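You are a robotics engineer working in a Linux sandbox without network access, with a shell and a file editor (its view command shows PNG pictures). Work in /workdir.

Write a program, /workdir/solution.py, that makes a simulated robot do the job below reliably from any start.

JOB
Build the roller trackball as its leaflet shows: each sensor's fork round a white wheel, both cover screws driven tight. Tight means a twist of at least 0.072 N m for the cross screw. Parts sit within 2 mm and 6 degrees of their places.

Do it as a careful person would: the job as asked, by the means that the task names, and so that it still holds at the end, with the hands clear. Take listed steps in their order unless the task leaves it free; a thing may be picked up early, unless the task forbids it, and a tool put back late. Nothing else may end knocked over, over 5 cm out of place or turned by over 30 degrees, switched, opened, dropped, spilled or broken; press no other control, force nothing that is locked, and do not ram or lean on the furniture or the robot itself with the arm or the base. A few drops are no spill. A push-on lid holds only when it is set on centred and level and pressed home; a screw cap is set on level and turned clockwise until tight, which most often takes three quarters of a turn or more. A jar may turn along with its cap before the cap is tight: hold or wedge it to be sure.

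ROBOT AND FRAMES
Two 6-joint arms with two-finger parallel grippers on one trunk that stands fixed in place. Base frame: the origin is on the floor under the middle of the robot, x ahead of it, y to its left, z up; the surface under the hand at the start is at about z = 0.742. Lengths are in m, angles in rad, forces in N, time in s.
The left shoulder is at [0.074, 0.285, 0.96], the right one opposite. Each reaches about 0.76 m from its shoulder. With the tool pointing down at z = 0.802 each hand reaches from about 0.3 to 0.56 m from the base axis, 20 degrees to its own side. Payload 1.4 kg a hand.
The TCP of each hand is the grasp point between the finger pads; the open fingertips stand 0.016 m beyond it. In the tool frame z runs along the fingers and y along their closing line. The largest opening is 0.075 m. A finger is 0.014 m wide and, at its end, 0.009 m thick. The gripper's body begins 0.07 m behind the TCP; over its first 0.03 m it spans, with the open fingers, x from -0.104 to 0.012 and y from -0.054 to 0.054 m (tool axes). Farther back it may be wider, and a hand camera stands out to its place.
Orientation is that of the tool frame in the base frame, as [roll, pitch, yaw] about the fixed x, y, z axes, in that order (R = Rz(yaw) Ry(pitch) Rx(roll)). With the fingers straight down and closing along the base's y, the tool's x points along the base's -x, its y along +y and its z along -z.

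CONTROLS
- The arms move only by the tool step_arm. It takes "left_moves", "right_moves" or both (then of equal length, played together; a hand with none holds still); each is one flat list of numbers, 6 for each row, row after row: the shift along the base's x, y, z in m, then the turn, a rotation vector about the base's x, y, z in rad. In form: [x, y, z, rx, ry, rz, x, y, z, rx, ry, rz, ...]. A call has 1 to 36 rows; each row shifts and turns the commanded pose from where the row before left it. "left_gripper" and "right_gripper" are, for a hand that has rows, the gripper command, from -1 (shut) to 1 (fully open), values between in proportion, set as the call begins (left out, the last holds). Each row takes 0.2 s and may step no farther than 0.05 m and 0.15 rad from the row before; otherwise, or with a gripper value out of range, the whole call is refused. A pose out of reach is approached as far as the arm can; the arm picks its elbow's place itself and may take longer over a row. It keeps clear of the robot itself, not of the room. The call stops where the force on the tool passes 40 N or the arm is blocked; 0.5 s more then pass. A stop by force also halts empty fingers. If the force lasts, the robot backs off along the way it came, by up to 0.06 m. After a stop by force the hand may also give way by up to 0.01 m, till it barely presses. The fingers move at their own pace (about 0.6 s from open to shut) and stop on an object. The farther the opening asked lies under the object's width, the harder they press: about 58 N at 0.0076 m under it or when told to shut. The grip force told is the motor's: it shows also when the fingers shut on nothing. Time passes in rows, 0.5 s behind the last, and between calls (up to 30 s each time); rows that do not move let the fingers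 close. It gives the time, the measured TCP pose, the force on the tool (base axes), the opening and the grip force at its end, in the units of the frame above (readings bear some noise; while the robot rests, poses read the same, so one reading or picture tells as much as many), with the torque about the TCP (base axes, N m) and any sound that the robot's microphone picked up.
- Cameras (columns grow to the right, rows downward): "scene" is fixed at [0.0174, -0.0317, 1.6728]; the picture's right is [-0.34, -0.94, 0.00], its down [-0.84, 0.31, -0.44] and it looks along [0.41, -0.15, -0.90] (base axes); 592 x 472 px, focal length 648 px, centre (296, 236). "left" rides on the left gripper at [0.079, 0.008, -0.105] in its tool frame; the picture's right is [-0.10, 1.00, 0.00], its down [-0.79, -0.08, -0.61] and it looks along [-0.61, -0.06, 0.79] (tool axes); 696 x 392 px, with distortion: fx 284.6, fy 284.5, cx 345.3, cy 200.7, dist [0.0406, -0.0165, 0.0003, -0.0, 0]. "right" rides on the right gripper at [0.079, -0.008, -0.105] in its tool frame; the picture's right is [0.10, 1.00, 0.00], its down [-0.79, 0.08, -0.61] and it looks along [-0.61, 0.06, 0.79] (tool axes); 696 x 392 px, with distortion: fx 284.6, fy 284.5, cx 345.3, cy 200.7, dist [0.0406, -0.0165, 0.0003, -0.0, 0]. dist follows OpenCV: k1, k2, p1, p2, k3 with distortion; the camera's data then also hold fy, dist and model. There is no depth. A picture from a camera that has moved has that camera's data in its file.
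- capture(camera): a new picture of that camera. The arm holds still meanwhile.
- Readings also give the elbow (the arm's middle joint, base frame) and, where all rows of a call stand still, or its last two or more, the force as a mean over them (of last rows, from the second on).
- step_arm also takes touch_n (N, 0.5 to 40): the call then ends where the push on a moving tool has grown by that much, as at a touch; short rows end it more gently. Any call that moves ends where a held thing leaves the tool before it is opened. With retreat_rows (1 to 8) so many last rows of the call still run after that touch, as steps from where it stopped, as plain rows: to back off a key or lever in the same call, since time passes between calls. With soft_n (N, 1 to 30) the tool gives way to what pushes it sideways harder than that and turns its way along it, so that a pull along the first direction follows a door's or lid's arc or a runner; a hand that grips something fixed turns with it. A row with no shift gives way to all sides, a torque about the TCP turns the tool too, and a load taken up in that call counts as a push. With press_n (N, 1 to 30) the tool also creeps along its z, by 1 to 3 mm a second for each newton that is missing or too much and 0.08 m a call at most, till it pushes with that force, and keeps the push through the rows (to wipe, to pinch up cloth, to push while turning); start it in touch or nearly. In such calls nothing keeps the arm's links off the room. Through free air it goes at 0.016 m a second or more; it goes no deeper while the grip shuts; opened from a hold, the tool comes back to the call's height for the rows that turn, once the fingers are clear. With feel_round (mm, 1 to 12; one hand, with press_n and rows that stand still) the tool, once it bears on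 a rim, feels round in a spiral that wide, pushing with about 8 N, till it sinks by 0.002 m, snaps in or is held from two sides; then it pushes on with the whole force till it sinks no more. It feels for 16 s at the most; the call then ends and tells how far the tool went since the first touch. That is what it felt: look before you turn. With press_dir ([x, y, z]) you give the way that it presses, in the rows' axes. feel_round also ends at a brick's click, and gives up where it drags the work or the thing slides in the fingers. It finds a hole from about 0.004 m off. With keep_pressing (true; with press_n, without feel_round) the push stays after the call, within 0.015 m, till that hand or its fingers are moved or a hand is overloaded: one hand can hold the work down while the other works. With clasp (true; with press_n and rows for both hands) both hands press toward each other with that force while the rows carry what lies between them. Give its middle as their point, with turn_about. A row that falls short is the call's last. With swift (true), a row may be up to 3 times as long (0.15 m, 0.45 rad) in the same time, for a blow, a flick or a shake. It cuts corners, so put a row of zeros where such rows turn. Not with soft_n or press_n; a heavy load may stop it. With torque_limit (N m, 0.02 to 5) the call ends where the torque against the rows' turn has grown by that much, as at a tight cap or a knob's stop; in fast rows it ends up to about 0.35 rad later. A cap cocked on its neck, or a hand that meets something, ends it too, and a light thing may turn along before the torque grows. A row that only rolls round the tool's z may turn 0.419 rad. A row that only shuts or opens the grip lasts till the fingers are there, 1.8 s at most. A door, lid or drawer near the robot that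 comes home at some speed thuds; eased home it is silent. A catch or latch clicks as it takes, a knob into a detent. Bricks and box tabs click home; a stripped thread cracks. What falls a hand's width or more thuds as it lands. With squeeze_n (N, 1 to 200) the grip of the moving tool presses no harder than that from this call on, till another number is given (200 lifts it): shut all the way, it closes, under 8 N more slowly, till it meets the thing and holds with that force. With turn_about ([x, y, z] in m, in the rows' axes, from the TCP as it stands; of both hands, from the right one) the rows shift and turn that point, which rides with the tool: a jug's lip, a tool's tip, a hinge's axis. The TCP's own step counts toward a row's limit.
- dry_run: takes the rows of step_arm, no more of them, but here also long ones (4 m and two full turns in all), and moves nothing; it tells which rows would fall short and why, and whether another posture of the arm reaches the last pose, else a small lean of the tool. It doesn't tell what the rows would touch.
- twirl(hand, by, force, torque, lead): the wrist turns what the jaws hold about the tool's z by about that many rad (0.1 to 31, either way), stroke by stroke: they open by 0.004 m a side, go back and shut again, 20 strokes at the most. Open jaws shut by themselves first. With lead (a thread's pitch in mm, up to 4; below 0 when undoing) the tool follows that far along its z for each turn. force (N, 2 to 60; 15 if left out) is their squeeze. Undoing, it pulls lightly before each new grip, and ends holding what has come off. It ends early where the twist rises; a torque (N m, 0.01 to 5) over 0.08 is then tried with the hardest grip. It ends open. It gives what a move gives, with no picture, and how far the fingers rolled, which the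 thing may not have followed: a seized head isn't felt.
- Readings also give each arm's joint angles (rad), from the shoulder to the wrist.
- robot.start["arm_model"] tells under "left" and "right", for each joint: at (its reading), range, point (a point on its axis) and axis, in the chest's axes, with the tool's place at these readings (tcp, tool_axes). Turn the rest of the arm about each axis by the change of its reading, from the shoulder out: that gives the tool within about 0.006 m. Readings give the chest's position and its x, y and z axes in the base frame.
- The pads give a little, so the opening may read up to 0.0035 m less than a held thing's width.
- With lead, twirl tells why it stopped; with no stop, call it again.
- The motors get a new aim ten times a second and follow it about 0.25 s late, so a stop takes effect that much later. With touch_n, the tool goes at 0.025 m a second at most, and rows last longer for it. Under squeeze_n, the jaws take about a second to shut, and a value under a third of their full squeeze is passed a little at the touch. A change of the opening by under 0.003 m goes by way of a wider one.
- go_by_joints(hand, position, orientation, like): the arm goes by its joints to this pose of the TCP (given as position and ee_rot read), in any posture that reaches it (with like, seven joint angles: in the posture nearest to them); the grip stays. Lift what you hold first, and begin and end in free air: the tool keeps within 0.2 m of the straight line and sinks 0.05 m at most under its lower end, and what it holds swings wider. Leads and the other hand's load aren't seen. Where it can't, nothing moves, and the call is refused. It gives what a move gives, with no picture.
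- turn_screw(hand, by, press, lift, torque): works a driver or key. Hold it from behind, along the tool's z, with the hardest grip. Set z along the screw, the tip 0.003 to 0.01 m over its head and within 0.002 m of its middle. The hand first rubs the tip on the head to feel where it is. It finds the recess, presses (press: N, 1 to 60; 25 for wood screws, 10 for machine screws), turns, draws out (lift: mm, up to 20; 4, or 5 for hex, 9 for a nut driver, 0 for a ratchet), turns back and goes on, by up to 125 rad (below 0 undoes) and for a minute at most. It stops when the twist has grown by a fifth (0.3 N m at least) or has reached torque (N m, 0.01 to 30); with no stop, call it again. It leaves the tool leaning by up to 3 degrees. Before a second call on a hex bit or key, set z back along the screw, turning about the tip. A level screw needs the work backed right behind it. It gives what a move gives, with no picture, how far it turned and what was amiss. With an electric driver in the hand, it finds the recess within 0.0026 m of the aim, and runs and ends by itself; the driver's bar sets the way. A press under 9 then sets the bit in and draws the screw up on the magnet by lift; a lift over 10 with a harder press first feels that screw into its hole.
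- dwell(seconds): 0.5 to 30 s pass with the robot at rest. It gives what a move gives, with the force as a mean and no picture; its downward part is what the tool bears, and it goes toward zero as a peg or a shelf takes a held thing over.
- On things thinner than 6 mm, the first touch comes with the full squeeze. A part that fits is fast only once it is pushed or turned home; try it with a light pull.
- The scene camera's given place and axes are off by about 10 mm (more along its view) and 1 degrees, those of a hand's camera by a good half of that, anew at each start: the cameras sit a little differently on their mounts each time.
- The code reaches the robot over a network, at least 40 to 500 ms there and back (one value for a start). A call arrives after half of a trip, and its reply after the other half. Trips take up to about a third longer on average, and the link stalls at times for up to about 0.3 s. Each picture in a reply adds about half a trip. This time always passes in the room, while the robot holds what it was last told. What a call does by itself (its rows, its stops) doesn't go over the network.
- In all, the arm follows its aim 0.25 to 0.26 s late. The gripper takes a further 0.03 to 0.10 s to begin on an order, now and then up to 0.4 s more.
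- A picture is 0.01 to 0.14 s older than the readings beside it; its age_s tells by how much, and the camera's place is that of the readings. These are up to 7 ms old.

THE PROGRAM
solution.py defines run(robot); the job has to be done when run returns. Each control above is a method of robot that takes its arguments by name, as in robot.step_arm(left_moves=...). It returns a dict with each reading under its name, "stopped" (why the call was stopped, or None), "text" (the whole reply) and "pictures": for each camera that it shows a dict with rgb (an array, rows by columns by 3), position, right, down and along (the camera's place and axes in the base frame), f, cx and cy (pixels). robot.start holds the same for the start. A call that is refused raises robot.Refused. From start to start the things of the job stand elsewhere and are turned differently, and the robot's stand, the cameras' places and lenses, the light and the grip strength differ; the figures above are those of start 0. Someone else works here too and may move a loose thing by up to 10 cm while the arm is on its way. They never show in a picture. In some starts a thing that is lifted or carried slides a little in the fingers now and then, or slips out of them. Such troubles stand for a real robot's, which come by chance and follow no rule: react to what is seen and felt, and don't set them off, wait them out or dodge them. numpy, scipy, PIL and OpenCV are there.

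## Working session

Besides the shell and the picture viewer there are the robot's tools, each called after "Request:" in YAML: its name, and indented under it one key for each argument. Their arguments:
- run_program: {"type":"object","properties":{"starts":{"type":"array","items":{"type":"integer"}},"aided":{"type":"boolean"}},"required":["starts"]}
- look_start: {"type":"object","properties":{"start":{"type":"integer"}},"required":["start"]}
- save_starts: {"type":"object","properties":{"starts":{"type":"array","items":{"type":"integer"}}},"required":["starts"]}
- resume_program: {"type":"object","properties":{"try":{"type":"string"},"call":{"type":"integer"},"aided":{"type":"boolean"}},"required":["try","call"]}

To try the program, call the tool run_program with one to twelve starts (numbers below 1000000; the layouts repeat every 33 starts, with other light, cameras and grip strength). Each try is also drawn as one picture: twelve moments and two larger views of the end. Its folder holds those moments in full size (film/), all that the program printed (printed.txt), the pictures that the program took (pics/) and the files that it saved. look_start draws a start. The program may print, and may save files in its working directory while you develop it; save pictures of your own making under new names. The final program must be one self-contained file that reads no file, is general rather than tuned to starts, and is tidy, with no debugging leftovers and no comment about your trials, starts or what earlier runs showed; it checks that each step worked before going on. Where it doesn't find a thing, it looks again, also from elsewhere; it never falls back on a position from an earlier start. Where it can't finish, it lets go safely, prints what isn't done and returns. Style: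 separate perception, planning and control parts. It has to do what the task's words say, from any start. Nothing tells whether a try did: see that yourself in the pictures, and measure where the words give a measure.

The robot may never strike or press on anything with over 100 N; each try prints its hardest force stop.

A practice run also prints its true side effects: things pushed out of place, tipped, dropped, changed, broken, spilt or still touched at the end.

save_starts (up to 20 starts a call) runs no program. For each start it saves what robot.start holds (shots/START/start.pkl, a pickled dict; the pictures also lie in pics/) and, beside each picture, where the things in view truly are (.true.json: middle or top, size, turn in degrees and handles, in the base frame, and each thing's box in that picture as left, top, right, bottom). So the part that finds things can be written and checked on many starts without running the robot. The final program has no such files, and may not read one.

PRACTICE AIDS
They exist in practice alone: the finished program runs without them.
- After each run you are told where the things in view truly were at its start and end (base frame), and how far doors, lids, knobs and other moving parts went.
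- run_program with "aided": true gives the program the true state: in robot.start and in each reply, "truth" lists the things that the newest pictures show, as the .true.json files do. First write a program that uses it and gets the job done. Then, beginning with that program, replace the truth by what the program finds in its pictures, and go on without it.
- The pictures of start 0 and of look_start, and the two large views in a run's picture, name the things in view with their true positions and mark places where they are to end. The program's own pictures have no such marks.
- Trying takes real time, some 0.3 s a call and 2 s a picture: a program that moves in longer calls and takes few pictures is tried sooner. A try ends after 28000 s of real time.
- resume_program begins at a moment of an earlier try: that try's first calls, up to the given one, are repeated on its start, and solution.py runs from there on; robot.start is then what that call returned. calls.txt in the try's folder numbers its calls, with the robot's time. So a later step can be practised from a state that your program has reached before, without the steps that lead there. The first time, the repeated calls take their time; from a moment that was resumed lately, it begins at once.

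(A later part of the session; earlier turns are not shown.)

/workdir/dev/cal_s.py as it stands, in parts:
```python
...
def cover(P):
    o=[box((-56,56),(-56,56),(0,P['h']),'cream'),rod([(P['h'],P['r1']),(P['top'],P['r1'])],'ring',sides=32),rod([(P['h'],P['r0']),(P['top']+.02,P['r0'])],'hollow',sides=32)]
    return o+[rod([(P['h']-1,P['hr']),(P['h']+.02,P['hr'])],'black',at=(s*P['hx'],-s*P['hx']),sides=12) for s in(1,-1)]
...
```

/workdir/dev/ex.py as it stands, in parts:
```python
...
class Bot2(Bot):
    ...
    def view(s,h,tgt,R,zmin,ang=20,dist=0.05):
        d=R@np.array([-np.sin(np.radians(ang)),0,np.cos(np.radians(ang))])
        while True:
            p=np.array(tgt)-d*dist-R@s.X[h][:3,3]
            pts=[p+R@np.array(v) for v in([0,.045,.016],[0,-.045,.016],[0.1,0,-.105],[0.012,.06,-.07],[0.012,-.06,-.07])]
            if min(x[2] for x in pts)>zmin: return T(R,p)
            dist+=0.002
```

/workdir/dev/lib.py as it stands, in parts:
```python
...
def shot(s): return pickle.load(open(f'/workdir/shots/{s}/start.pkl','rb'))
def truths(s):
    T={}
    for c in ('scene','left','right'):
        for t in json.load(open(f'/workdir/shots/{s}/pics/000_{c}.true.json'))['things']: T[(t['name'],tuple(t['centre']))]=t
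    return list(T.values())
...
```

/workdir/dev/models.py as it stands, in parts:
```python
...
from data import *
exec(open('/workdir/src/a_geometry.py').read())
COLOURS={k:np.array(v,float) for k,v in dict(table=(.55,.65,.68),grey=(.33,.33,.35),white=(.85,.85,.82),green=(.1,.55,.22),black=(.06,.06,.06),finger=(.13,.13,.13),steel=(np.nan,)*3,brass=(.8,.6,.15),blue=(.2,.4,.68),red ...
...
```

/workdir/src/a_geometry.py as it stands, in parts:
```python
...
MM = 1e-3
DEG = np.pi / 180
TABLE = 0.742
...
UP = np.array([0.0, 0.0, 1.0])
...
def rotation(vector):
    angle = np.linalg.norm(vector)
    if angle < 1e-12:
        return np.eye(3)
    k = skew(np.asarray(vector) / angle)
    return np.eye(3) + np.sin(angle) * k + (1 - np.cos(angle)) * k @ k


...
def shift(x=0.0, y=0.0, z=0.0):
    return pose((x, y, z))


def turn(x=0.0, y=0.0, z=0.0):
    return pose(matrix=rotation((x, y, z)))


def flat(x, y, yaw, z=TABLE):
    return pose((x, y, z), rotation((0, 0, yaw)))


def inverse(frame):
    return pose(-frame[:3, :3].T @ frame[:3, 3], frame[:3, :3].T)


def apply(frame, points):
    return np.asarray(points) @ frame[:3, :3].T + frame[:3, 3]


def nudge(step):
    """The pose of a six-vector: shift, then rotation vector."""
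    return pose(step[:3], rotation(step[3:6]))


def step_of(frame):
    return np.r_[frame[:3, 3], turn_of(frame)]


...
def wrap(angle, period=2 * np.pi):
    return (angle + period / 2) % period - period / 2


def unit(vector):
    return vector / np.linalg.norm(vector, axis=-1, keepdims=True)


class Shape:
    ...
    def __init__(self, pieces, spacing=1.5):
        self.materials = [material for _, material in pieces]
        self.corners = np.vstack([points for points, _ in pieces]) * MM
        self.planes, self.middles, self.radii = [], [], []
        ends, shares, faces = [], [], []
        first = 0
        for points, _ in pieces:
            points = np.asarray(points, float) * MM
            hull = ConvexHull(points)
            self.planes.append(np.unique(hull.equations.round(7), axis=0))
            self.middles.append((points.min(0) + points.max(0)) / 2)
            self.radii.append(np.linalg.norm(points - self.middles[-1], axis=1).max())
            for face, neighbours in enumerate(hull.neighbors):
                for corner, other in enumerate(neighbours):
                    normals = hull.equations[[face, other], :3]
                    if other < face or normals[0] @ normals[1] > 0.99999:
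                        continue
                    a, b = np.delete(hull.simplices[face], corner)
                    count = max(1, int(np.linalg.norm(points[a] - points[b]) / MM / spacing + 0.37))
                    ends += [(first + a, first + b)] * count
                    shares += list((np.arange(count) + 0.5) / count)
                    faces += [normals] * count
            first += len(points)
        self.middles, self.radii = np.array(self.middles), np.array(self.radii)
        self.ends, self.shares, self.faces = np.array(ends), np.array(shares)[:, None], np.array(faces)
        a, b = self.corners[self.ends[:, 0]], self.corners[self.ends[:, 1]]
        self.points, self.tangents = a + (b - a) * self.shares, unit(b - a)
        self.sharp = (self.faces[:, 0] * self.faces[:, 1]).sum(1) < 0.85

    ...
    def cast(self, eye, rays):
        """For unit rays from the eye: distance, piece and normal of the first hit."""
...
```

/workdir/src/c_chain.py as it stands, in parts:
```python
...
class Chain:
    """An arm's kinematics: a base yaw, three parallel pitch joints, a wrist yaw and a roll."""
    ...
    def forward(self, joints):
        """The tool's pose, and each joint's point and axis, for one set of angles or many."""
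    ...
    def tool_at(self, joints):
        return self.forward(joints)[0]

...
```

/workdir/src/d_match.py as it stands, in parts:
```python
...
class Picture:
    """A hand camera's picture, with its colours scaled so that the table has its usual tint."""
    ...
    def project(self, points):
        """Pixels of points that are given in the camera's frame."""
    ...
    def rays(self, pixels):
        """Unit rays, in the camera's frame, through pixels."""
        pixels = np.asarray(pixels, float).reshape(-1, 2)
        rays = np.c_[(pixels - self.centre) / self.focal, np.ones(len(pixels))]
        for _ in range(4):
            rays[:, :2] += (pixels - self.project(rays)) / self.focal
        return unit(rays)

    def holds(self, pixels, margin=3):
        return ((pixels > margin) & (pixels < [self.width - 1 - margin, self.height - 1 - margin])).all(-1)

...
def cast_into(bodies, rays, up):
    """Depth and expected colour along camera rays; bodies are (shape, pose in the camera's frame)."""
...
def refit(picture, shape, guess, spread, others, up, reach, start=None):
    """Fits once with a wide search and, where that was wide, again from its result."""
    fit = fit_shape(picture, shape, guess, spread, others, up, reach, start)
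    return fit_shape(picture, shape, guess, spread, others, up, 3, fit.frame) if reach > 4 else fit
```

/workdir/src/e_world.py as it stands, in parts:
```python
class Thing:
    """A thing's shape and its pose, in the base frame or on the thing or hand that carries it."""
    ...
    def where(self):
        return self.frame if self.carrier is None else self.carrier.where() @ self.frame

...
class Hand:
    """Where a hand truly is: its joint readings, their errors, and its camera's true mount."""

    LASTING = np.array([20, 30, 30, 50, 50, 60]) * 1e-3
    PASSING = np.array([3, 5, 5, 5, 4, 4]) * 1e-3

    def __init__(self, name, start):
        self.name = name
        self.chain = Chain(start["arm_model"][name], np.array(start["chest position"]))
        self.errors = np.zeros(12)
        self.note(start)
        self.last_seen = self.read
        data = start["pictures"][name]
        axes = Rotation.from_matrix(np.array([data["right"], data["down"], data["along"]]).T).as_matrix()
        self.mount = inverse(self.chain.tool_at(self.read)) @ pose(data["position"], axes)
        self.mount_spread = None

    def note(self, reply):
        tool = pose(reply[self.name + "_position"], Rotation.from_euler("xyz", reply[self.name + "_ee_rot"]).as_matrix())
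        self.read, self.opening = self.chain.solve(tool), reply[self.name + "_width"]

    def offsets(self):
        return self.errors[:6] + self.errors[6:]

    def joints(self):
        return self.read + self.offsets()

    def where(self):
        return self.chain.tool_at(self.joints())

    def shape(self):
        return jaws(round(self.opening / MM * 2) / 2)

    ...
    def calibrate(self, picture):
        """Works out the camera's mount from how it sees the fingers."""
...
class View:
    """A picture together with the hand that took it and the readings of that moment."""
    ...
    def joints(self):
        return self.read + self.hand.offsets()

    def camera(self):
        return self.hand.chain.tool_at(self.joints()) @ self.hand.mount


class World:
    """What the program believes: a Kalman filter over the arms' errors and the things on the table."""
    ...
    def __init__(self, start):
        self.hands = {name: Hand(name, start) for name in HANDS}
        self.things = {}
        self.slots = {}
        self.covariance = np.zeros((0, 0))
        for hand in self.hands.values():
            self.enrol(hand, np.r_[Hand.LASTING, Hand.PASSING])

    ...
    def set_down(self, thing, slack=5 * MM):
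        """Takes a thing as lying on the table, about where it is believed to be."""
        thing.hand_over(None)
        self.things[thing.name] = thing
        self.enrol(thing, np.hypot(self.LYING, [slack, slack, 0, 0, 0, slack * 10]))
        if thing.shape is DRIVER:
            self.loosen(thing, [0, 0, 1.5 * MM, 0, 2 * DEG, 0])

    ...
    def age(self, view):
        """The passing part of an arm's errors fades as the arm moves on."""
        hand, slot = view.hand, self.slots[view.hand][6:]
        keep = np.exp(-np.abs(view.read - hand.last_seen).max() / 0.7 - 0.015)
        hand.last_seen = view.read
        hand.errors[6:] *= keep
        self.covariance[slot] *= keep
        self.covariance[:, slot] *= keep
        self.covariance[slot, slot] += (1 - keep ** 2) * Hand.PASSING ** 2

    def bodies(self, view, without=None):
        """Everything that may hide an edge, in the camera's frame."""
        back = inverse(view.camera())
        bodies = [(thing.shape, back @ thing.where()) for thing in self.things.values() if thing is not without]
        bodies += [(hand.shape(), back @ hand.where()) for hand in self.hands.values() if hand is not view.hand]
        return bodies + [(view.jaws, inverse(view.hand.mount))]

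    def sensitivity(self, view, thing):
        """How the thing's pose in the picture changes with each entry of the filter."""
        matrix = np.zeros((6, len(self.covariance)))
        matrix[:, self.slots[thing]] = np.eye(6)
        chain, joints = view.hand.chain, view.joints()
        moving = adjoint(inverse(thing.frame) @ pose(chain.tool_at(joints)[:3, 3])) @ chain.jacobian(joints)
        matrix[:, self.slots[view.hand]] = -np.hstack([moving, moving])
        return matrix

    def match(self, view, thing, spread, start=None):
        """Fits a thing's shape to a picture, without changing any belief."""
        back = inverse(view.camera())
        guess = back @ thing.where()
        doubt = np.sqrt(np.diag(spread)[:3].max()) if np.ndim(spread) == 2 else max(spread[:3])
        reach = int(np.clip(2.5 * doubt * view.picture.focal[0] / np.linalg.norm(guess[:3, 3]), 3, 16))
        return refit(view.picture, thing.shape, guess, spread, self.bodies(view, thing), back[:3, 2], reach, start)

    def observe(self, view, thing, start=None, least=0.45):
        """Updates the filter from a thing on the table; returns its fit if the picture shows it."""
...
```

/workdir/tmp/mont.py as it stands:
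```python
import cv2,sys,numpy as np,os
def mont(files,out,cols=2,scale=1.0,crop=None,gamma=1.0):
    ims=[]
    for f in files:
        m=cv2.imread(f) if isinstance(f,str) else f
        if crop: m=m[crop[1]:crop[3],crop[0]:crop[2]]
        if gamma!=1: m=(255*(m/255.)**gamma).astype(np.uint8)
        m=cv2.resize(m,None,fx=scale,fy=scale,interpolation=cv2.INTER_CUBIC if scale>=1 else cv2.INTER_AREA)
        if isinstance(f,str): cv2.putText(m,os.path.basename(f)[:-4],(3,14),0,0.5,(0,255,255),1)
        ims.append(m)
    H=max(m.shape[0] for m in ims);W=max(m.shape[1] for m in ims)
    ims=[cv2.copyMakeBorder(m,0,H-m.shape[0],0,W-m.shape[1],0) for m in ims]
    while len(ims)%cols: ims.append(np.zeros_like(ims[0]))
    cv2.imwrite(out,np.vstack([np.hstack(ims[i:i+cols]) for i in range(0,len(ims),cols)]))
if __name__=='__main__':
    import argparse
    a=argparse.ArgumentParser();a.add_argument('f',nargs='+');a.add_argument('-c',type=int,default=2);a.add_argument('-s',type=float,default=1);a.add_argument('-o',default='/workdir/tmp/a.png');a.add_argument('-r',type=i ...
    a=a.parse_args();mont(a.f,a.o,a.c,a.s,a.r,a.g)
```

```bash
cd /workdir && cat > tmp/t6.py <<'E'
import sys;sys.path.insert(0,'/workdir/dev')
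from lib import *
N={'trackball housing':HOUSING,'trackball cover':COVER}
OUT=[]
for run in('013_start0','013_start11','013_start16','007_start2','007_start8','007_start17'):
    s=int(run.split('start')[1]);L=pickle.load(open(f'/workdir/runs/{run}/log.pkl','rb'));st=shot(s);W=World(st);P=[l for l in L if l['kind']=='pic' and l.get('cam')!='scene']
    V=[]
    for h in W.hands.values(): V.append(View(h,Picture(st['pictures'][h.name])));h.calibrate(V[-1].picture)
    for l in P:
        h=W.hands[l.get('h') or l['cam']]
        if 'q' in l: h.read=l['q'];h.opening=l['width']
        else: h.note(l['r'])
        V.append(View(h,Picture(l['pic'])));h.calibrate(V[-1].picture)
    T={t['name']:t for t in truths(s)}
    TF={n:flat(*T[n]['centre'][:2],T[n]['yaw']*DEG) for n in N}
    for n in N: W.set_down(Thing(n,N[n],TF[n]),.4*MM)
    obs=[]
    for rep in range(2):
      for v in V:
        W.age(v)
        for t in list(W.things.values()):
            A=W.sensitivity(v,t);S=A@W.covariance@A.T;G=inverse(v.camera())@t.frame
            if not v.picture.holds(v.picture.project(G[None,:3,3]),-20)[0]: continue
            start=None
            if S[0,0]>.006**2:
                fs=[W.match(v,t,S,shift(dx,dy)@G) for dx,dy in itertools.product((-.02,0,.02),repeat=2)];start=max(fs,key=lambda f:f.share*(f.count>60)).frame
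            f=W.observe(v,t,start)
            if rep and f and f.count>80:
                f=refit(v.picture,t.shape,f.frame,[.01]*3+[.05]*3,W.bodies(v,t),None,3);obs.append((v.hand.name,v.read,t.name,f.frame,f.information))
    OUT.append((run,s,{h:W.hands[h].mount for h in HANDS},TF,obs));print(run,len(obs))
pickle.dump(OUT,open('/workdir/tmp/obs.pkl','wb'))
E
OMP_NUM_THREADS=1 python3 tmp/t6.py
cat > tmp/t7.py <<'E'
import sys;sys.path.insert(0,'/workdir/dev')
from lib import *
np.set_printoptions(precision=0)
OUT=pickle.load(open('/workdir/tmp/obs.pkl','rb'))
for run,s,MO,TF,obs in OUT:
  st=shot(s)
  for h in('right',):
    C=Chain(st['arm_model'][h],np.array([0,0,.96]));O=[o for o in obs if o[0]==h];Q=np.array([o[1] for o in O]);tool,pts,ax=C.forward(Q)
    rad=lambda p:np.linalg.norm((p-C.base)[:,:2],axis=1);hand=tool[:,:3,:3]@np.array([-.03,0,-.09])+tool[:,:3,3]
    g=np.zeros((len(Q),6));g[:,1]=(rad(hand)*1.0+rad(pts[:,3])*.6+rad(pts[:,2])*1.4-.02*3)/.9;g[:,2]=(rad(hand)+.6*rad(pts[:,3])-1.6*rad(pts[:,2])+.5*(rad(pts[:,3])-rad(pts[:,2])))/.45;g[:,3]=(rad(hand)-rad(pts[:,3]))/.1
    for mode in('q','q g','q g t','q g t b','q g s','t g'):
        m=mode.split();on=lambda k:1 if k in m else 1e-4
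        sg=np.r_[np.full(6,.05)*on('q'),np.full(6,.03)*on('g'),np.array([.004]*3+[.05]*3)*on('t'),np.array([.004]*3+[.02]*3)*on('b'),np.full(6,.03)*on('s'),[.0003]*3,[.002]*3,[.0004,.0004,.006]*2]
        def errs(x):
            T=C.tool_at(Q+x[:6]+x[6:12]*g+x[24:30]*(Q-Q.mean(0)));B=nudge(x[18:24]);X=nudge(x[12:18])@MO[h]@nudge(x[30:36])
            H={n:TF[n]@nudge(np.r_[x[36+3*i:38+3*i],0,0,0,x[38+3*i]]) for i,n in enumerate(TF)}
            return np.array([step_of(inverse(o[3])@inverse(B@t@X)@H[o[2]]) for o,t in zip(O,T)])
        Wt=[np.linalg.cholesky(np.linalg.inv(np.linalg.inv(o[4])+np.diag(np.square([.0003]*3+[.002]*3)))).T for o in O]
        o=least_squares(lambda z:np.r_[np.concatenate([w@d for w,d in zip(Wt,errs(z*sg))]),z],np.zeros(len(sg)),max_nfev=6);x=o.x*sg*1e3
        print(run,mode.ljust(8),'chi',round(2*o.cost),'/',6*len(O),'q',x[:6],*(['g',x[7:10]] if 'g' in m else []),*(['t',x[12:18]] if 't' in m else []),*(['b',x[18:24]] if 'b' in m else []),*(['s',x[24:30]] if 's' in m else []),'rms',round(np.sqrt((errs(o.x*sg)[:,:3]**2).mean())*1e3,1))
E
OMP_NUM_THREADS=1 python3 tmp/t7.py | sed 's/\. / /g; s/\.\]/]/g; s/  */ /g'
```

```text
013_start0 14
013_start11 21
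013_start16 16
007_start2 29
007_start8 32
007_start17 28
013_start0 q chi 402 / 60 q [ 9 33 -26 63 40 -7] rms 1.1
013_start0 q g chi 394 / 60 q [ 8 52 -38 65 38 -7] g [-29 10 3] rms 1.0
013_start0 q g t chi 72 / 60 q [ 3 21 -12 23 33 2] g [ -6 31 -11] t [ -9 3 -10 7 -18 -18] rms 0.7
013_start0 q g t b chi 58 / 60 q [-8 -0 20 31 34 4] g [ 6 3 -3] t [ -3 3 -8 10 -11 -20] b [ 1 3 1 5 4 13] rms 0.8
013_start0 q g s chi 104 / 60 q [ 11 59 -38 64 36 -14] g [-19 -13 13] s [-41 -43 -26 27 -62 -33] rms 0.8
013_start0 t g chi 461 / 60 q [-0 0 -0 -0 0 0] g [-28 54 -11] t [-13 -0 -11 41 -10 -38] rms 1.8
013_start11 q chi 341 / 78 q [ -3 4 -6 -1 -12 -49] rms 2.0
013_start11 q g chi 251 / 78 q [ -3 -18 -39 -9 -11 -49] g [ 9 42 -5] rms 2.0
013_start11 q g t chi 175 / 78 q [-13 -4 12 -23 -17 -19] g [ 3 4 -1] t [ 2 2 -5 18 -1 -34] rms 1.8
013_start11 q g t b chi 164 / 78 q [-28 -5 0 -25 -18 -12] g [ 6 14 -6] t [ 3 4 -6 23 4 -39] b [ 2 3 -1 8 -8 17] rms 1.8
013_start11 q g s chi 196 / 78 q [ -4 -15 13 -4 -12 -51] g [ 0 -2 30] s [ 6 -6 -3 39 -26 9] rms 1.8
013_start11 t g chi 360 / 78 q [-0 -0 0 0 -0 -0] g [ 12 -10 3] t [ 3 -1 -1 -0 -3 -46] rms 2.2
013_start16 q chi 212 / 60 q [ -7 -8 5 -17 -18 34] rms 1.0
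013_start16 q g chi 151 / 60 q [ -6 -31 -5 -17 -13 36] g [24 14 5] rms 0.9
013_start16 q g t chi 104 / 60 q [ -8 1 24 -25 -21 11] g [ -8 -11 9] t [ 4 -2 -3 14 -2 24] rms 0.9
013_start16 q g t b chi 83 / 60 q [-18 -11 -4 -19 -22 9] g [ 2 6 -5] t [ 2 -2 -7 12 7 23] b [ 2 -4 -10 -5 -7 6] rms 0.7
013_start16 q g s chi 71 / 60 q [ -7 -25 35 -17 -10 37] g [ 2 -13 12] s [ 15 27 -12 11 -10 22] rms 0.7
013_start16 t g chi 192 / 60 q [ 0 -0 -0 0 -0 0] g [ 14 -17 12] t [ 6 -0 1 -6 -3 48] rms 1.3
007_start2 q chi 752 / 162 q [ 18 -16 20 -44 26 8] rms 1.0
007_start2 q g chi 337 / 162 q [ 19 -48 28 -46 28 10] g [23 4 3] rms 0.9
007_start2 q g t chi 313 / 162 q [ 19 -46 27 -47 27 5] g [22 5 1] t [ 1 0 -1 2 3 4] rms 0.8
007_start2 q g t b chi 199 / 162 q [ 2 -16 15 -46 25 4] g [10 3 3] t [ 1 0 -1 3 5 3] b [ 0 2 1 0 -9 5] rms 0.6
007_start2 q g s chi 305 / 162 q [ 19 -43 27 -45 27 9] g [14 8 3] s [ 3 6 -1 -3 -6 0] rms 0.8
007_start2 t g chi 4106 / 162 q [ 0 -0 0 -0 0 0] g [ 3 -30 20] t [ 2 1 3 19 5 -5] rms 1.6
007_start8 q chi 838 / 180 q [ -9 -6 10 -22 -9 68] rms 1.1
007_start8 q g chi 401 / 180 q [ -7 -36 20 -21 -7 67] g [24 -1 6] rms 1.1
007_start8 q g t chi 382 / 180 q [ -8 -36 21 -21 -7 37] g [24 -1 6] t [ 1 1 0 2 7 29] rms 1.1
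007_start8 q g t b chi 261 / 180 q [-24 -1 10 -19 -10 38] g [12 -6 6] t [ 1 1 0 3 9 29] b [ 5 -4 -0 0 -16 23] rms 1.0
007_start8 q g s chi 379 / 180 q [ -7 -57 31 -21 -7 67] g [ 49 -11 11] s [ -1 -17 2 6 -3 -0] rms 1.0
007_start8 t g chi 1490 / 180 q [-0 -0 -0 -0 -0 0] g [ 8 -17 8] t [ 1 2 0 -4 5 67] rms 1.3
007_start17 q chi 335 / 156 q [-4 -6 7 -4 11 75] rms 0.8
007_start17 q g chi 252 / 156 q [ -3 -18 13 -0 12 74] g [12 -8 8] rms 0.7
007_start17 q g t chi 229 / 156 q [ -3 -19 15 1 12 42] g [12 -9 9] t [ 1 1 1 4 8 31] rms 0.7
007_start17 q g t b chi 192 / 156 q [-14 -6 11 -4 9 42] g [ 5 -5 7] t [ 1 1 1 4 8 32] b [ 2 -3 0 -2 -6 11] rms 0.7
007_start17 q g s chi 224 / 156 q [ -3 -40 11 1 12 76] g [38 -8 7] s [ -5 -19 2 0 -3 -1] rms 0.7
007_start17 t g chi 894 / 156 q [-0 -0 0 0 0 -0] g [-2 0 6] t [ 1 4 0 10 7 70] rms 1.0
```

```bash
cd /workdir && python3 - <<'E'
s=open('src/e_world.py').read()
s=s.replace('''    LASTING = np.array([20, 30, 30, 50, 50, 60]) * 1e-3
    PASSING = np.array([3, 5, 5, 5, 4, 4]) * 1e-3
''','''    # A joint's error has a lasting part, a part that grows with its angle, and a passing part.
    LASTING = np.array([20, 30, 30, 50, 50, 60]) * 1e-3
    GROWING = np.array([25, 30, 30, 30, 30, 20]) * 1e-3
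    PASSING = np.array([4, 6, 6, 6, 5, 5]) * 1e-3
    USUAL = np.array([0.5, 0.5, 1.6, 1.0, 1.57, 0.0])
''')
s=s.replace("self.errors = np.zeros(12)","self.errors = np.zeros(18)")
s=s.replace('''    def offsets(self):
        return self.errors[:6] + self.errors[6:]

    def joints(self):
        return self.read + self.offsets()
''','''    def true_of(self, read):
        return read + self.errors[:6] + self.errors[6:12] * (read - self.USUAL) + self.errors[12:]

    def read_of(self, joints):
        return (joints - self.errors[:6] - self.errors[12:] + self.errors[6:12] * self.USUAL) / (1 + self.errors[6:12])

    def joints(self):
        return self.true_of(self.read)
''')
s=s.replace("return self.read + self.hand.offsets()","return self.hand.true_of(self.read)")
s=s.replace("np.r_[Hand.LASTING, Hand.PASSING]","np.r_[Hand.LASTING, Hand.GROWING, Hand.PASSING]").replace("self.slots[view.hand][6:]","self.slots[view.hand][12:]").replace("hand.errors[6:] *= keep","hand.errors[12:] *= keep")
s=s.replace("-np.hstack([moving, moving])","-np.hstack([moving, moving * (view.read - Hand.USUAL), moving])")
open('src/e_world.py','w').write(s)
E
cat > tmp/t8.py <<'E'
import sys;sys.path.insert(0,'/workdir/dev')
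from lib import *
import collections
# material colours relative to the table, from start pictures and surveys
N={'trackball housing':HOUSING,'trackball cover':COVER}
ST=collections.defaultdict(list);TB=[]
def one(s,W,V,T):
    for n in N: W.set_down(Thing(n,N[n],flat(*T[n]['centre'][:2],T[n]['yaw']*DEG)),.4*MM)
    for v in V:
        W.age(v);ok=False
        for t in list(W.things.values())[:2]:
            A=W.sensitivity(v,t);S=A@W.covariance@A.T;G=inverse(v.camera())@t.frame
            if not v.picture.holds(v.picture.project(G[None,:3,3]),0)[0]: continue
            fs=[W.match(v,t,S,shift(dx,dy)@G) for dx,dy in (itertools.product((-.02,0,.02),repeat=2) if S[0,0]>.008**2 else [(0,0)])];f=max(fs,key=lambda f:f.share*(f.count>60))
            ok|=W.observe(v,t,f.frame,.6) is not None
        if not ok: continue
        B=W.bodies(v);back=inverse(v.camera())
        if 'blue screwdriver' in T: B.append((DRIVER,back@flat(*T['blue screwdriver']['centre'][:2],T['blue screwdriver']['yaw']*DEG,.756)@turn(y=.07)))
        B.append((BALL,back@shift(*T['red ball']['centre'])))
        e=[t for t in truths(s) if t['name']=='brass idler roller'][0];R=flat(*e['centre'][:2],(e['yaw']+90)*DEG,.7592)@inverse(ROLLER_RESTS[2]);B.append((REST,back@R))
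        px=np.stack(np.meshgrid(np.arange(0,696,2),np.arange(0,300,2)),-1);rays=v.picture.rays(px);d,c=cast_into(B,rays,back[:3,2])
        lab=np.full(len(rays),'table',dtype='U8');dd=np.full(len(rays),np.inf)
        for sh,f in B:
            r,p,n=sh.cast(inverse(f)[:3,3],rays@f[:3,:3]);h=r<dd;dd[h]=r[h];lab[h]=np.array(sh.materials)[p[h]]
        cam=v.camera();rw=rays@cam[:3,:3].T;g=cam[:3,3]+rw*((TABLE-cam[2,3])/rw[:,2])[:,None]
        lab[(lab=='table')&~((g[:,0]>.24)&(g[:,0]<.48)&(g[:,1]>-.45)&(g[:,1]<.1))]='none'
        lab=lab.reshape(px.shape[:2]);rgb=v.picture.rgb[0:300:2,::2];tb=np.median(rgb[lab=='table'],0);TB.append((s,v.hand.name,tb))
        for m in np.unique(lab):
            k=cv2.erode((lab==m).astype(np.uint8),np.ones((3,3) if m in('grey','table','cream','blue','red','finger') else (2,2)))>0
            if k.sum()>6 and m!='none': ST[m].append(rgb[k][np.random.randint(k.sum(),size=100)]/tb)
for s in range(33):
    st=shot(s);W=World(st);T={t['name']:t for t in truths(s)};V=[View(h,Picture(st['pictures'][h.name])) for h in W.hands.values()]
    if s in(0,11,16):
        for l in pickle.load(open(f'/workdir/runs/013_start{s}/log.pkl','rb')):
            if l['kind']=='pic': h=W.hands[l['h']];h.read=l['q'];V.append(View(h,Picture(l['pic'])))
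    for v in V[:3]: v.hand.calibrate(v.picture)
    one(s,W,V,T)
print(' '.join(f'{s}{h[0]}{(tb*255).round().astype(int)}' for s,h,tb in TB))
for m,v in ST.items():
    v=np.log(np.maximum(np.vstack(v),0)+.03);f=np.c_[v[:,1],v[:,0]-v[:,1],v[:,2]-v[:,1]]
    print(m.ljust(7),len(v),*[np.percentile(f[:,i],[5,25,50,75,95]) for i in range(3)])
E
OMP_NUM_THREADS=1 python3 tmp/t8.py 2>&1 | tail -22
```

```text
0l[113 127 125] 0r[150 163 157] 0r[134 145 142] 0r[137 148 144] 0r[128 136 130] 0l[141 158 154] 0l[129 144 141] 1r[159 191 201] 2l[ 99 120 126] 2r[ 93 110 112] 3l[ 77  99 108] 3r[74 90 98] 4r[120 145 161] 5l[101 119 121] 5r[106 122 125] 6l[100 115 120] 6r[106 125 132] 7l[ 91 107 104] 7r[ 88 103 105] 8l[105 122 121] 8r[ 98 119 118] 9l[139 160 164] 9r[147 169 173] 10l[ 83 101 106] 10r[106 128 138] 11l[107 129 146] 11r[ 88 109 124] 11r[119 146 167] 11r[126 154 176] 11r[108 136 158] 11r[132 164 190] 11r[111 136 154] 11r[ 81 103 119] 11l[122 146 165] 11l[122 149 169] 12l[109 138 146] 12r[106 124 128] 13r[128 151 158] 14l[113 125 123] 14r[107 121 122] 15l[100 117 124] 15r[72 90 96] 16l[ 91 101 106] 16r[ 80 113 136] 16r[113 154 184] 16r[123 166 198] 16r[ 98 131 155] 16r[ 87 120 143] 16l[114 124 130] 16l[117 129 135] 17l[104 121 124] 17r[ 86 106 114] 18l[127 148 157] 18r[136 156 165] 19r[132 149 145] 20l[113 134 142] 20r[140 161 168] 21l[83 94 97] 21r[103 117 119] 22l[ 95 126 145] 22r[102 126 133] 23l[ 87 109 118] 23r[ 76 102 112] 24l[ 96 113 115] 24r[100 125 139] 25l[ 94 124 140] 25r[ 71  95 107] 26l[ 86 109 122] 27l[ 92 107 109] 27r[75 89 90] 28l[ 82  96 101] 28r[103 121 125] 29r[ 95 118 126] 30l[108 130 141] 30r[ 82 106 122] 31l[105 131 147] 31r[109 134 148] 32l[109 142 161] 32r[ 88 107 117]
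black   2100 [-3.26 -2.21 -1.29 -0.57 -0.07] [-0.7  -0.07  0.1   0.17  0.27] [-0.68 -0.21  0.01  0.17  0.54]
blue    7800 [-1.09 -0.36 -0.09  0.05  0.21] [-0.88 -0.34 -0.25 -0.21  0.15] [-0.02  0.26  0.28  0.32  0.46]
chrome  7300 [-0.45 -0.24 -0.08  0.16  0.47] [0.03 0.06 0.09 0.13 0.19] [-0.13 -0.08 -0.04 -0.02  0.01]
cream   7800 [-0.24  0.33  0.45  0.54  0.69] [0.14 0.18 0.2  0.22 0.24] [-0.19 -0.18 -0.16 -0.15 -0.12]
finger  7900 [-2.34 -1.97 -1.66 -1.37 -0.69] [-0.38 -0.08  0.08  0.18  0.28] [-0.5  -0.25 -0.11  0.02  0.19]
green   7500 [-1.29 -0.78 -0.42 -0.09  0.22] [-2.58 -1.74 -0.86 -0.51 -0.26] [-1.37 -0.84 -0.6  -0.45 -0.3 ]
grey    7900 [-2.36 -1.33 -0.79 -0.4   0.  ] [-0.59 -0.08  0.08  0.12  0.16] [-0.04 -0.01  0.02  0.1   0.28]
handle  7200 [-1.1  -0.63 -0.23  0.03  0.32] [-1.07 -0.45 -0.19 -0.08  0.06] [0.13 0.34 0.43 0.52 0.6 ]
hollow  7300 [-1.6  -1.11 -0.64 -0.37 -0.15] [-0.51 -0.22 -0.07 -0.01  0.14] [-0.31 -0.1  -0.02  0.    0.04]
ring    7500 [-2.06 -1.53 -1.19 -0.69 -0.14] [-0.12  0.04  0.13  0.18  0.29] [-0.55 -0.17 -0.07 -0.    0.1 ]
rubber  7300 [-2.5  -1.54 -0.77 -0.43  0.08] [-0.52  0.05  0.21  0.25  0.32] [-0.48 -0.21 -0.13 -0.03  0.3 ]
table   7900 [-0.42 -0.11  0.03  0.2   0.43] [-0.08 -0.03 -0.01  0.01  0.19] [-0.24 -0.    0.01  0.02  0.04]
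white   7600 [-1.16 -0.38  0.05  0.31  0.55] [0.06 0.14 0.16 0.18 0.2 ] [-0.14 -0.09 -0.08 -0.06 -0.02]
red     4800 [-2.64 -2.13 -1.82 -1.47 -0.67] [1.16 1.85 2.16 2.45 2.88] [-0.02  0.14  0.38  0.67  1.26]
```

```bash
cd /workdir && python3 - <<'E'
s=open('src/a_geometry.py').read()
s=s.replace('''        self.materials = [material for _, material in pieces]
''','''        self.pieces, self.materials = pieces, [material for _, material in pieces]
''')
open('src/a_geometry.py','w').write(s)
E
cat > src/f_search.py <<'E'
UNSEEN, BARE, DARK, PALE, BLUE, GREEN, RED, OTHER = range(8)
TINTS = dict(grey=DARK, black=DARK, ring=DARK, rubber=DARK, cream=PALE, white=PALE, blue=BLUE, handle=BLUE,
             green=GREEN, red=RED)


class Grid:
    """Square cells over the part of the table that the arms can reach."""

    CORNER = np.array([0.05, -0.68])

    def __init__(self, cell):
        self.cell = cell
        self.size = (round(0.78 / cell), round(1.3 / cell))

    def places(self, cells):
        return self.CORNER + (np.asarray(cells) + 0.5) * self.cell

    def cells(self, places):
        index = ((np.asarray(places)[..., :2] - self.CORNER) / self.cell).astype(int)
        return np.clip(index[..., 0], 0, self.size[0] - 1), np.clip(index[..., 1], 0, self.size[1] - 1)

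    def disc(self, radius):
        return cv2.getStructuringElement(cv2.MORPH_ELLIPSE, (2 * round(radius / self.cell) + 1,) * 2)


CHART = Grid(3 * MM)


def silhouette(picture, bodies, margin):
    """The pixels that bodies (shape, pose in the camera's frame) cover."""
    mask = np.zeros((picture.height, picture.width), np.uint8)
    for shape, frame in bodies:
        for points, _ in shape.pieces:
            points = apply(frame, points * MM)
            points = points[points[:, 2] > 0.01]
            if len(points) > 2:
                pixels = np.clip(picture.project(points), -2000, 2000).round().astype(np.int32)
                cv2.fillConvexPoly(mask, cv2.convexHull(pixels), 1)
    return cv2.dilate(mask, np.ones((2 * margin + 1,) * 2, np.uint8)) > 0


def chart_of(view, image, height):
    """An image redrawn from above, as if all that it shows lay at one height over the table."""
    places = CHART.places(np.indices(CHART.size).reshape(2, -1).T)
    points = np.c_[places, np.full(len(places), TABLE + height)]
    camera = view.camera()
    local = apply(inverse(camera), points)
    pixels = view.picture.project(local)
    steep = np.linalg.norm(places - camera[:2, 3], axis=1) < 2.0 * (camera[2, 3] - TABLE)
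    pixels[~steep | (local[:, 2] < 0.5 * np.linalg.norm(local, axis=1))] = -1
    return cv2.remap(image, pixels.reshape(*CHART.size, 2).astype(np.float32), None, cv2.INTER_NEAREST)


def hidden_by_hand(view):
    mask = silhouette(view.picture, [(view.jaws, inverse(view.hand.mount))], 5)
    rows = np.flatnonzero(mask.mean(1) > 0.45)
    mask[rows[0] if len(rows) else -40:] = True
    return mask


def table_colour(view):
    """The commonest colour in the middle of the work area."""
    rgb = chart_of(view, view.picture.rgb * ~hidden_by_hand(view)[..., None], 0)
    rgb = rgb[slice(*CHART.cells([(0.24, 0), (0.56, 0)])[0]), slice(*CHART.cells([(0, -0.5), (0, 0.3)])[1])]
    rgb = rgb[(rgb[..., 1] > 0.12) & (rgb[..., 2] > 1.02 * rgb[..., 0]) & (rgb.max(2) < 0.99 * view.picture.rgb.max())]
    tint = np.log(rgb[:, [0, 2]] / rgb[:, 1:2] + 1e-3)
    usual = np.median(tint, 0)
    for width in (0.12, 0.06, 0.04):
        near = np.argsort(np.linalg.norm(tint - usual, axis=1))[:max(50, (np.linalg.norm(tint - usual, axis=1) < width).sum())]
        usual = tint[near].mean(0)
    return np.exp([usual[0], 0, usual[1]]) * np.median(rgb[near, 1])


def tints_of(view):
    """Sorts the pixels of a picture from high up into a few classes of colour."""
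    level = np.log(cv2.GaussianBlur(view.picture.rgb, (0, 0), 0.7) / table_colour(view) + 0.15)
    light, red, blue = level[..., 1], level[..., 0] - level[..., 1], level[..., 2] - level[..., 1]
    tints = np.select([hidden_by_hand(view), red > 0.55, (red < -0.18) & (blue < -0.15), (blue > 0.13) & (red < -0.06),
                       (red > 0.08) & (blue > -0.3) & (light > 0.1), (light < -0.75) | ((light < -0.2) & (red > 0.035)),
                       (red < 0.09) & (np.abs(blue) < 0.13)],
                      [UNSEEN, RED, GREEN, BLUE, PALE, DARK, BARE], OTHER)
    return tints.astype(np.uint8)


@functools.lru_cache(maxsize=None)
def sketch(shape):
    """A shape from above: places, their classes of colour, their weights, and its usual height."""
    low, high = shape.corners.min(0) - 14 * MM, shape.corners.max(0) + 14 * MM
    places = np.array(list(itertools.product(*(np.arange(low[k], high[k], 6 * MM) for k in (0, 1)))))
    depth, piece, _ = shape.cast(50 * UP, unit(np.c_[places, np.full(len(places), -50)]))
    tints = np.array([TINTS.get(shape.materials[index], OTHER) if index >= 0 else BARE for index in piece])
    gaps = np.linalg.norm(places[:, None] - places[piece >= 0], axis=2).min(1)
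    keep = (tints != OTHER) & ((piece >= 0) | ((gaps > 7 * MM) & (gaps < 15 * MM)))
    weights = np.bincount(tints[keep])[tints[keep]] ** -0.5
    return places[keep], tints[keep], weights / weights.sum(), np.mean(50 - depth[piece >= 0])


def propose_large(view, tints, shape, height):
    """Level poses at which a large shape's colours agree with the picture, the best first."""
    places, expected, weights, top = sketch(shape)
    chart = chart_of(view, tints, height + top)
    main = np.bincount(expected[expected != BARE]).argmax()
    centres = CHART.places(np.argwhere(cv2.dilate(cv2.erode(np.uint8(chart == main), CHART.disc(3 * MM)), CHART.disc(0.04))[::2, ::2]) * 2)
    yaws = np.arange(0, 360, 7.5) * DEG
    scores = np.zeros((len(centres), len(yaws)))
    for column, yaw in enumerate(yaws):
        seen = chart[CHART.cells(centres[:, None] + places @ rotation((0, 0, yaw))[:2, :2].T)]
        scores[:, column] = np.where(seen == expected, 1.0, np.where(seen == UNSEEN, 0.2, -0.3)) @ weights
    found = []
    while scores.size and len(found) < 4 and scores.max() > 0.42:
        row, column = np.unravel_index(scores.argmax(), scores.shape)
        found.append(flat(*centres[row], yaws[column], TABLE + height))
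        scores[np.ix_(np.linalg.norm(centres - centres[row], axis=1) < 0.06, np.abs(wrap(yaws - yaws[column])) < 0.7)] = 0
    return found


def propose_small(view, tints, tint, height, areas):
    """Places, at a height over the table, of the blobs of one colour and of a fitting area."""
    _, _, stats, middles = cv2.connectedComponentsWithStats(cv2.dilate(np.uint8(tints == tint), np.ones((2, 2))))
    camera, found = view.camera(), []
    for (_, _, width, tall, area), middle in zip(stats[1:], middles[1:]):
        local = view.picture.rays(middle - 0.5)[0]
        ray = camera[:3, :3] @ local
        reach = (TABLE + height - camera[2, 3]) / min(ray[2], -1e-3)
        size = area * (reach / view.picture.focal[0]) ** 2 * local[2] ** 3
        if ray[2] < -0.42 and areas[0] < size / MM ** 2 < areas[1] and area > 0.3 * max(width, tall) ** 2:
            found.append(camera[:3, 3] + reach * ray)
    return found


def likeness(view, tints, shape, frame):
    """The share of a shape's pixels that show the expected class of colour, averaged over its classes."""
    pixels = np.argwhere(silhouette(view.picture, [(shape, frame)], 0) & (tints != UNSEEN))
    pixels = pixels[::1 + len(pixels) // 1500]
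    if len(pixels) < 20:
        return 0.0
    piece = shape.cast(inverse(frame)[:3, 3], view.picture.rays(pixels[:, ::-1]) @ frame[:3, :3])[1]
    expected = np.array([TINTS.get(name, OTHER) for name in shape.materials] + [OTHER])[piece]
    known = expected != OTHER
    weights = np.bincount(expected[known])[expected[known]] ** -0.5
    return float(weights @ (tints[tuple(pixels[known].T)] == expected[known]) / max(weights.sum(), 1e-9))


E
cat > tmp/t9.py <<'E'
import sys;sys.path.insert(0,'/workdir/dev')
from lib import *
PAL=np.array([(0,0,0),(200,170,130),(60,60,60),(255,255,255),(255,60,0),(0,220,0),(0,0,255),(0,200,255)],np.uint8)
ims=[]
for s,h in((0,'right'),(3,'right'),(9,'left'),(16,'right'),(25,'right'),(19,'left'),(1,'right'),(21,'left'),(27,'right')):
    st=shot(s);W=World(st);v=View(W.hands[h],Picture(st['pictures'][h]));v.hand.calibrate(v.picture)
    ims.append(PAL[tints_of(v)]);print(table_colour(v)*255)
mont(ims,'/workdir/tmp/a.png',3,.7)
E
OMP_NUM_THREADS=1 python3 tmp/t9.py >/dev/null
```

```text
(no output)
```

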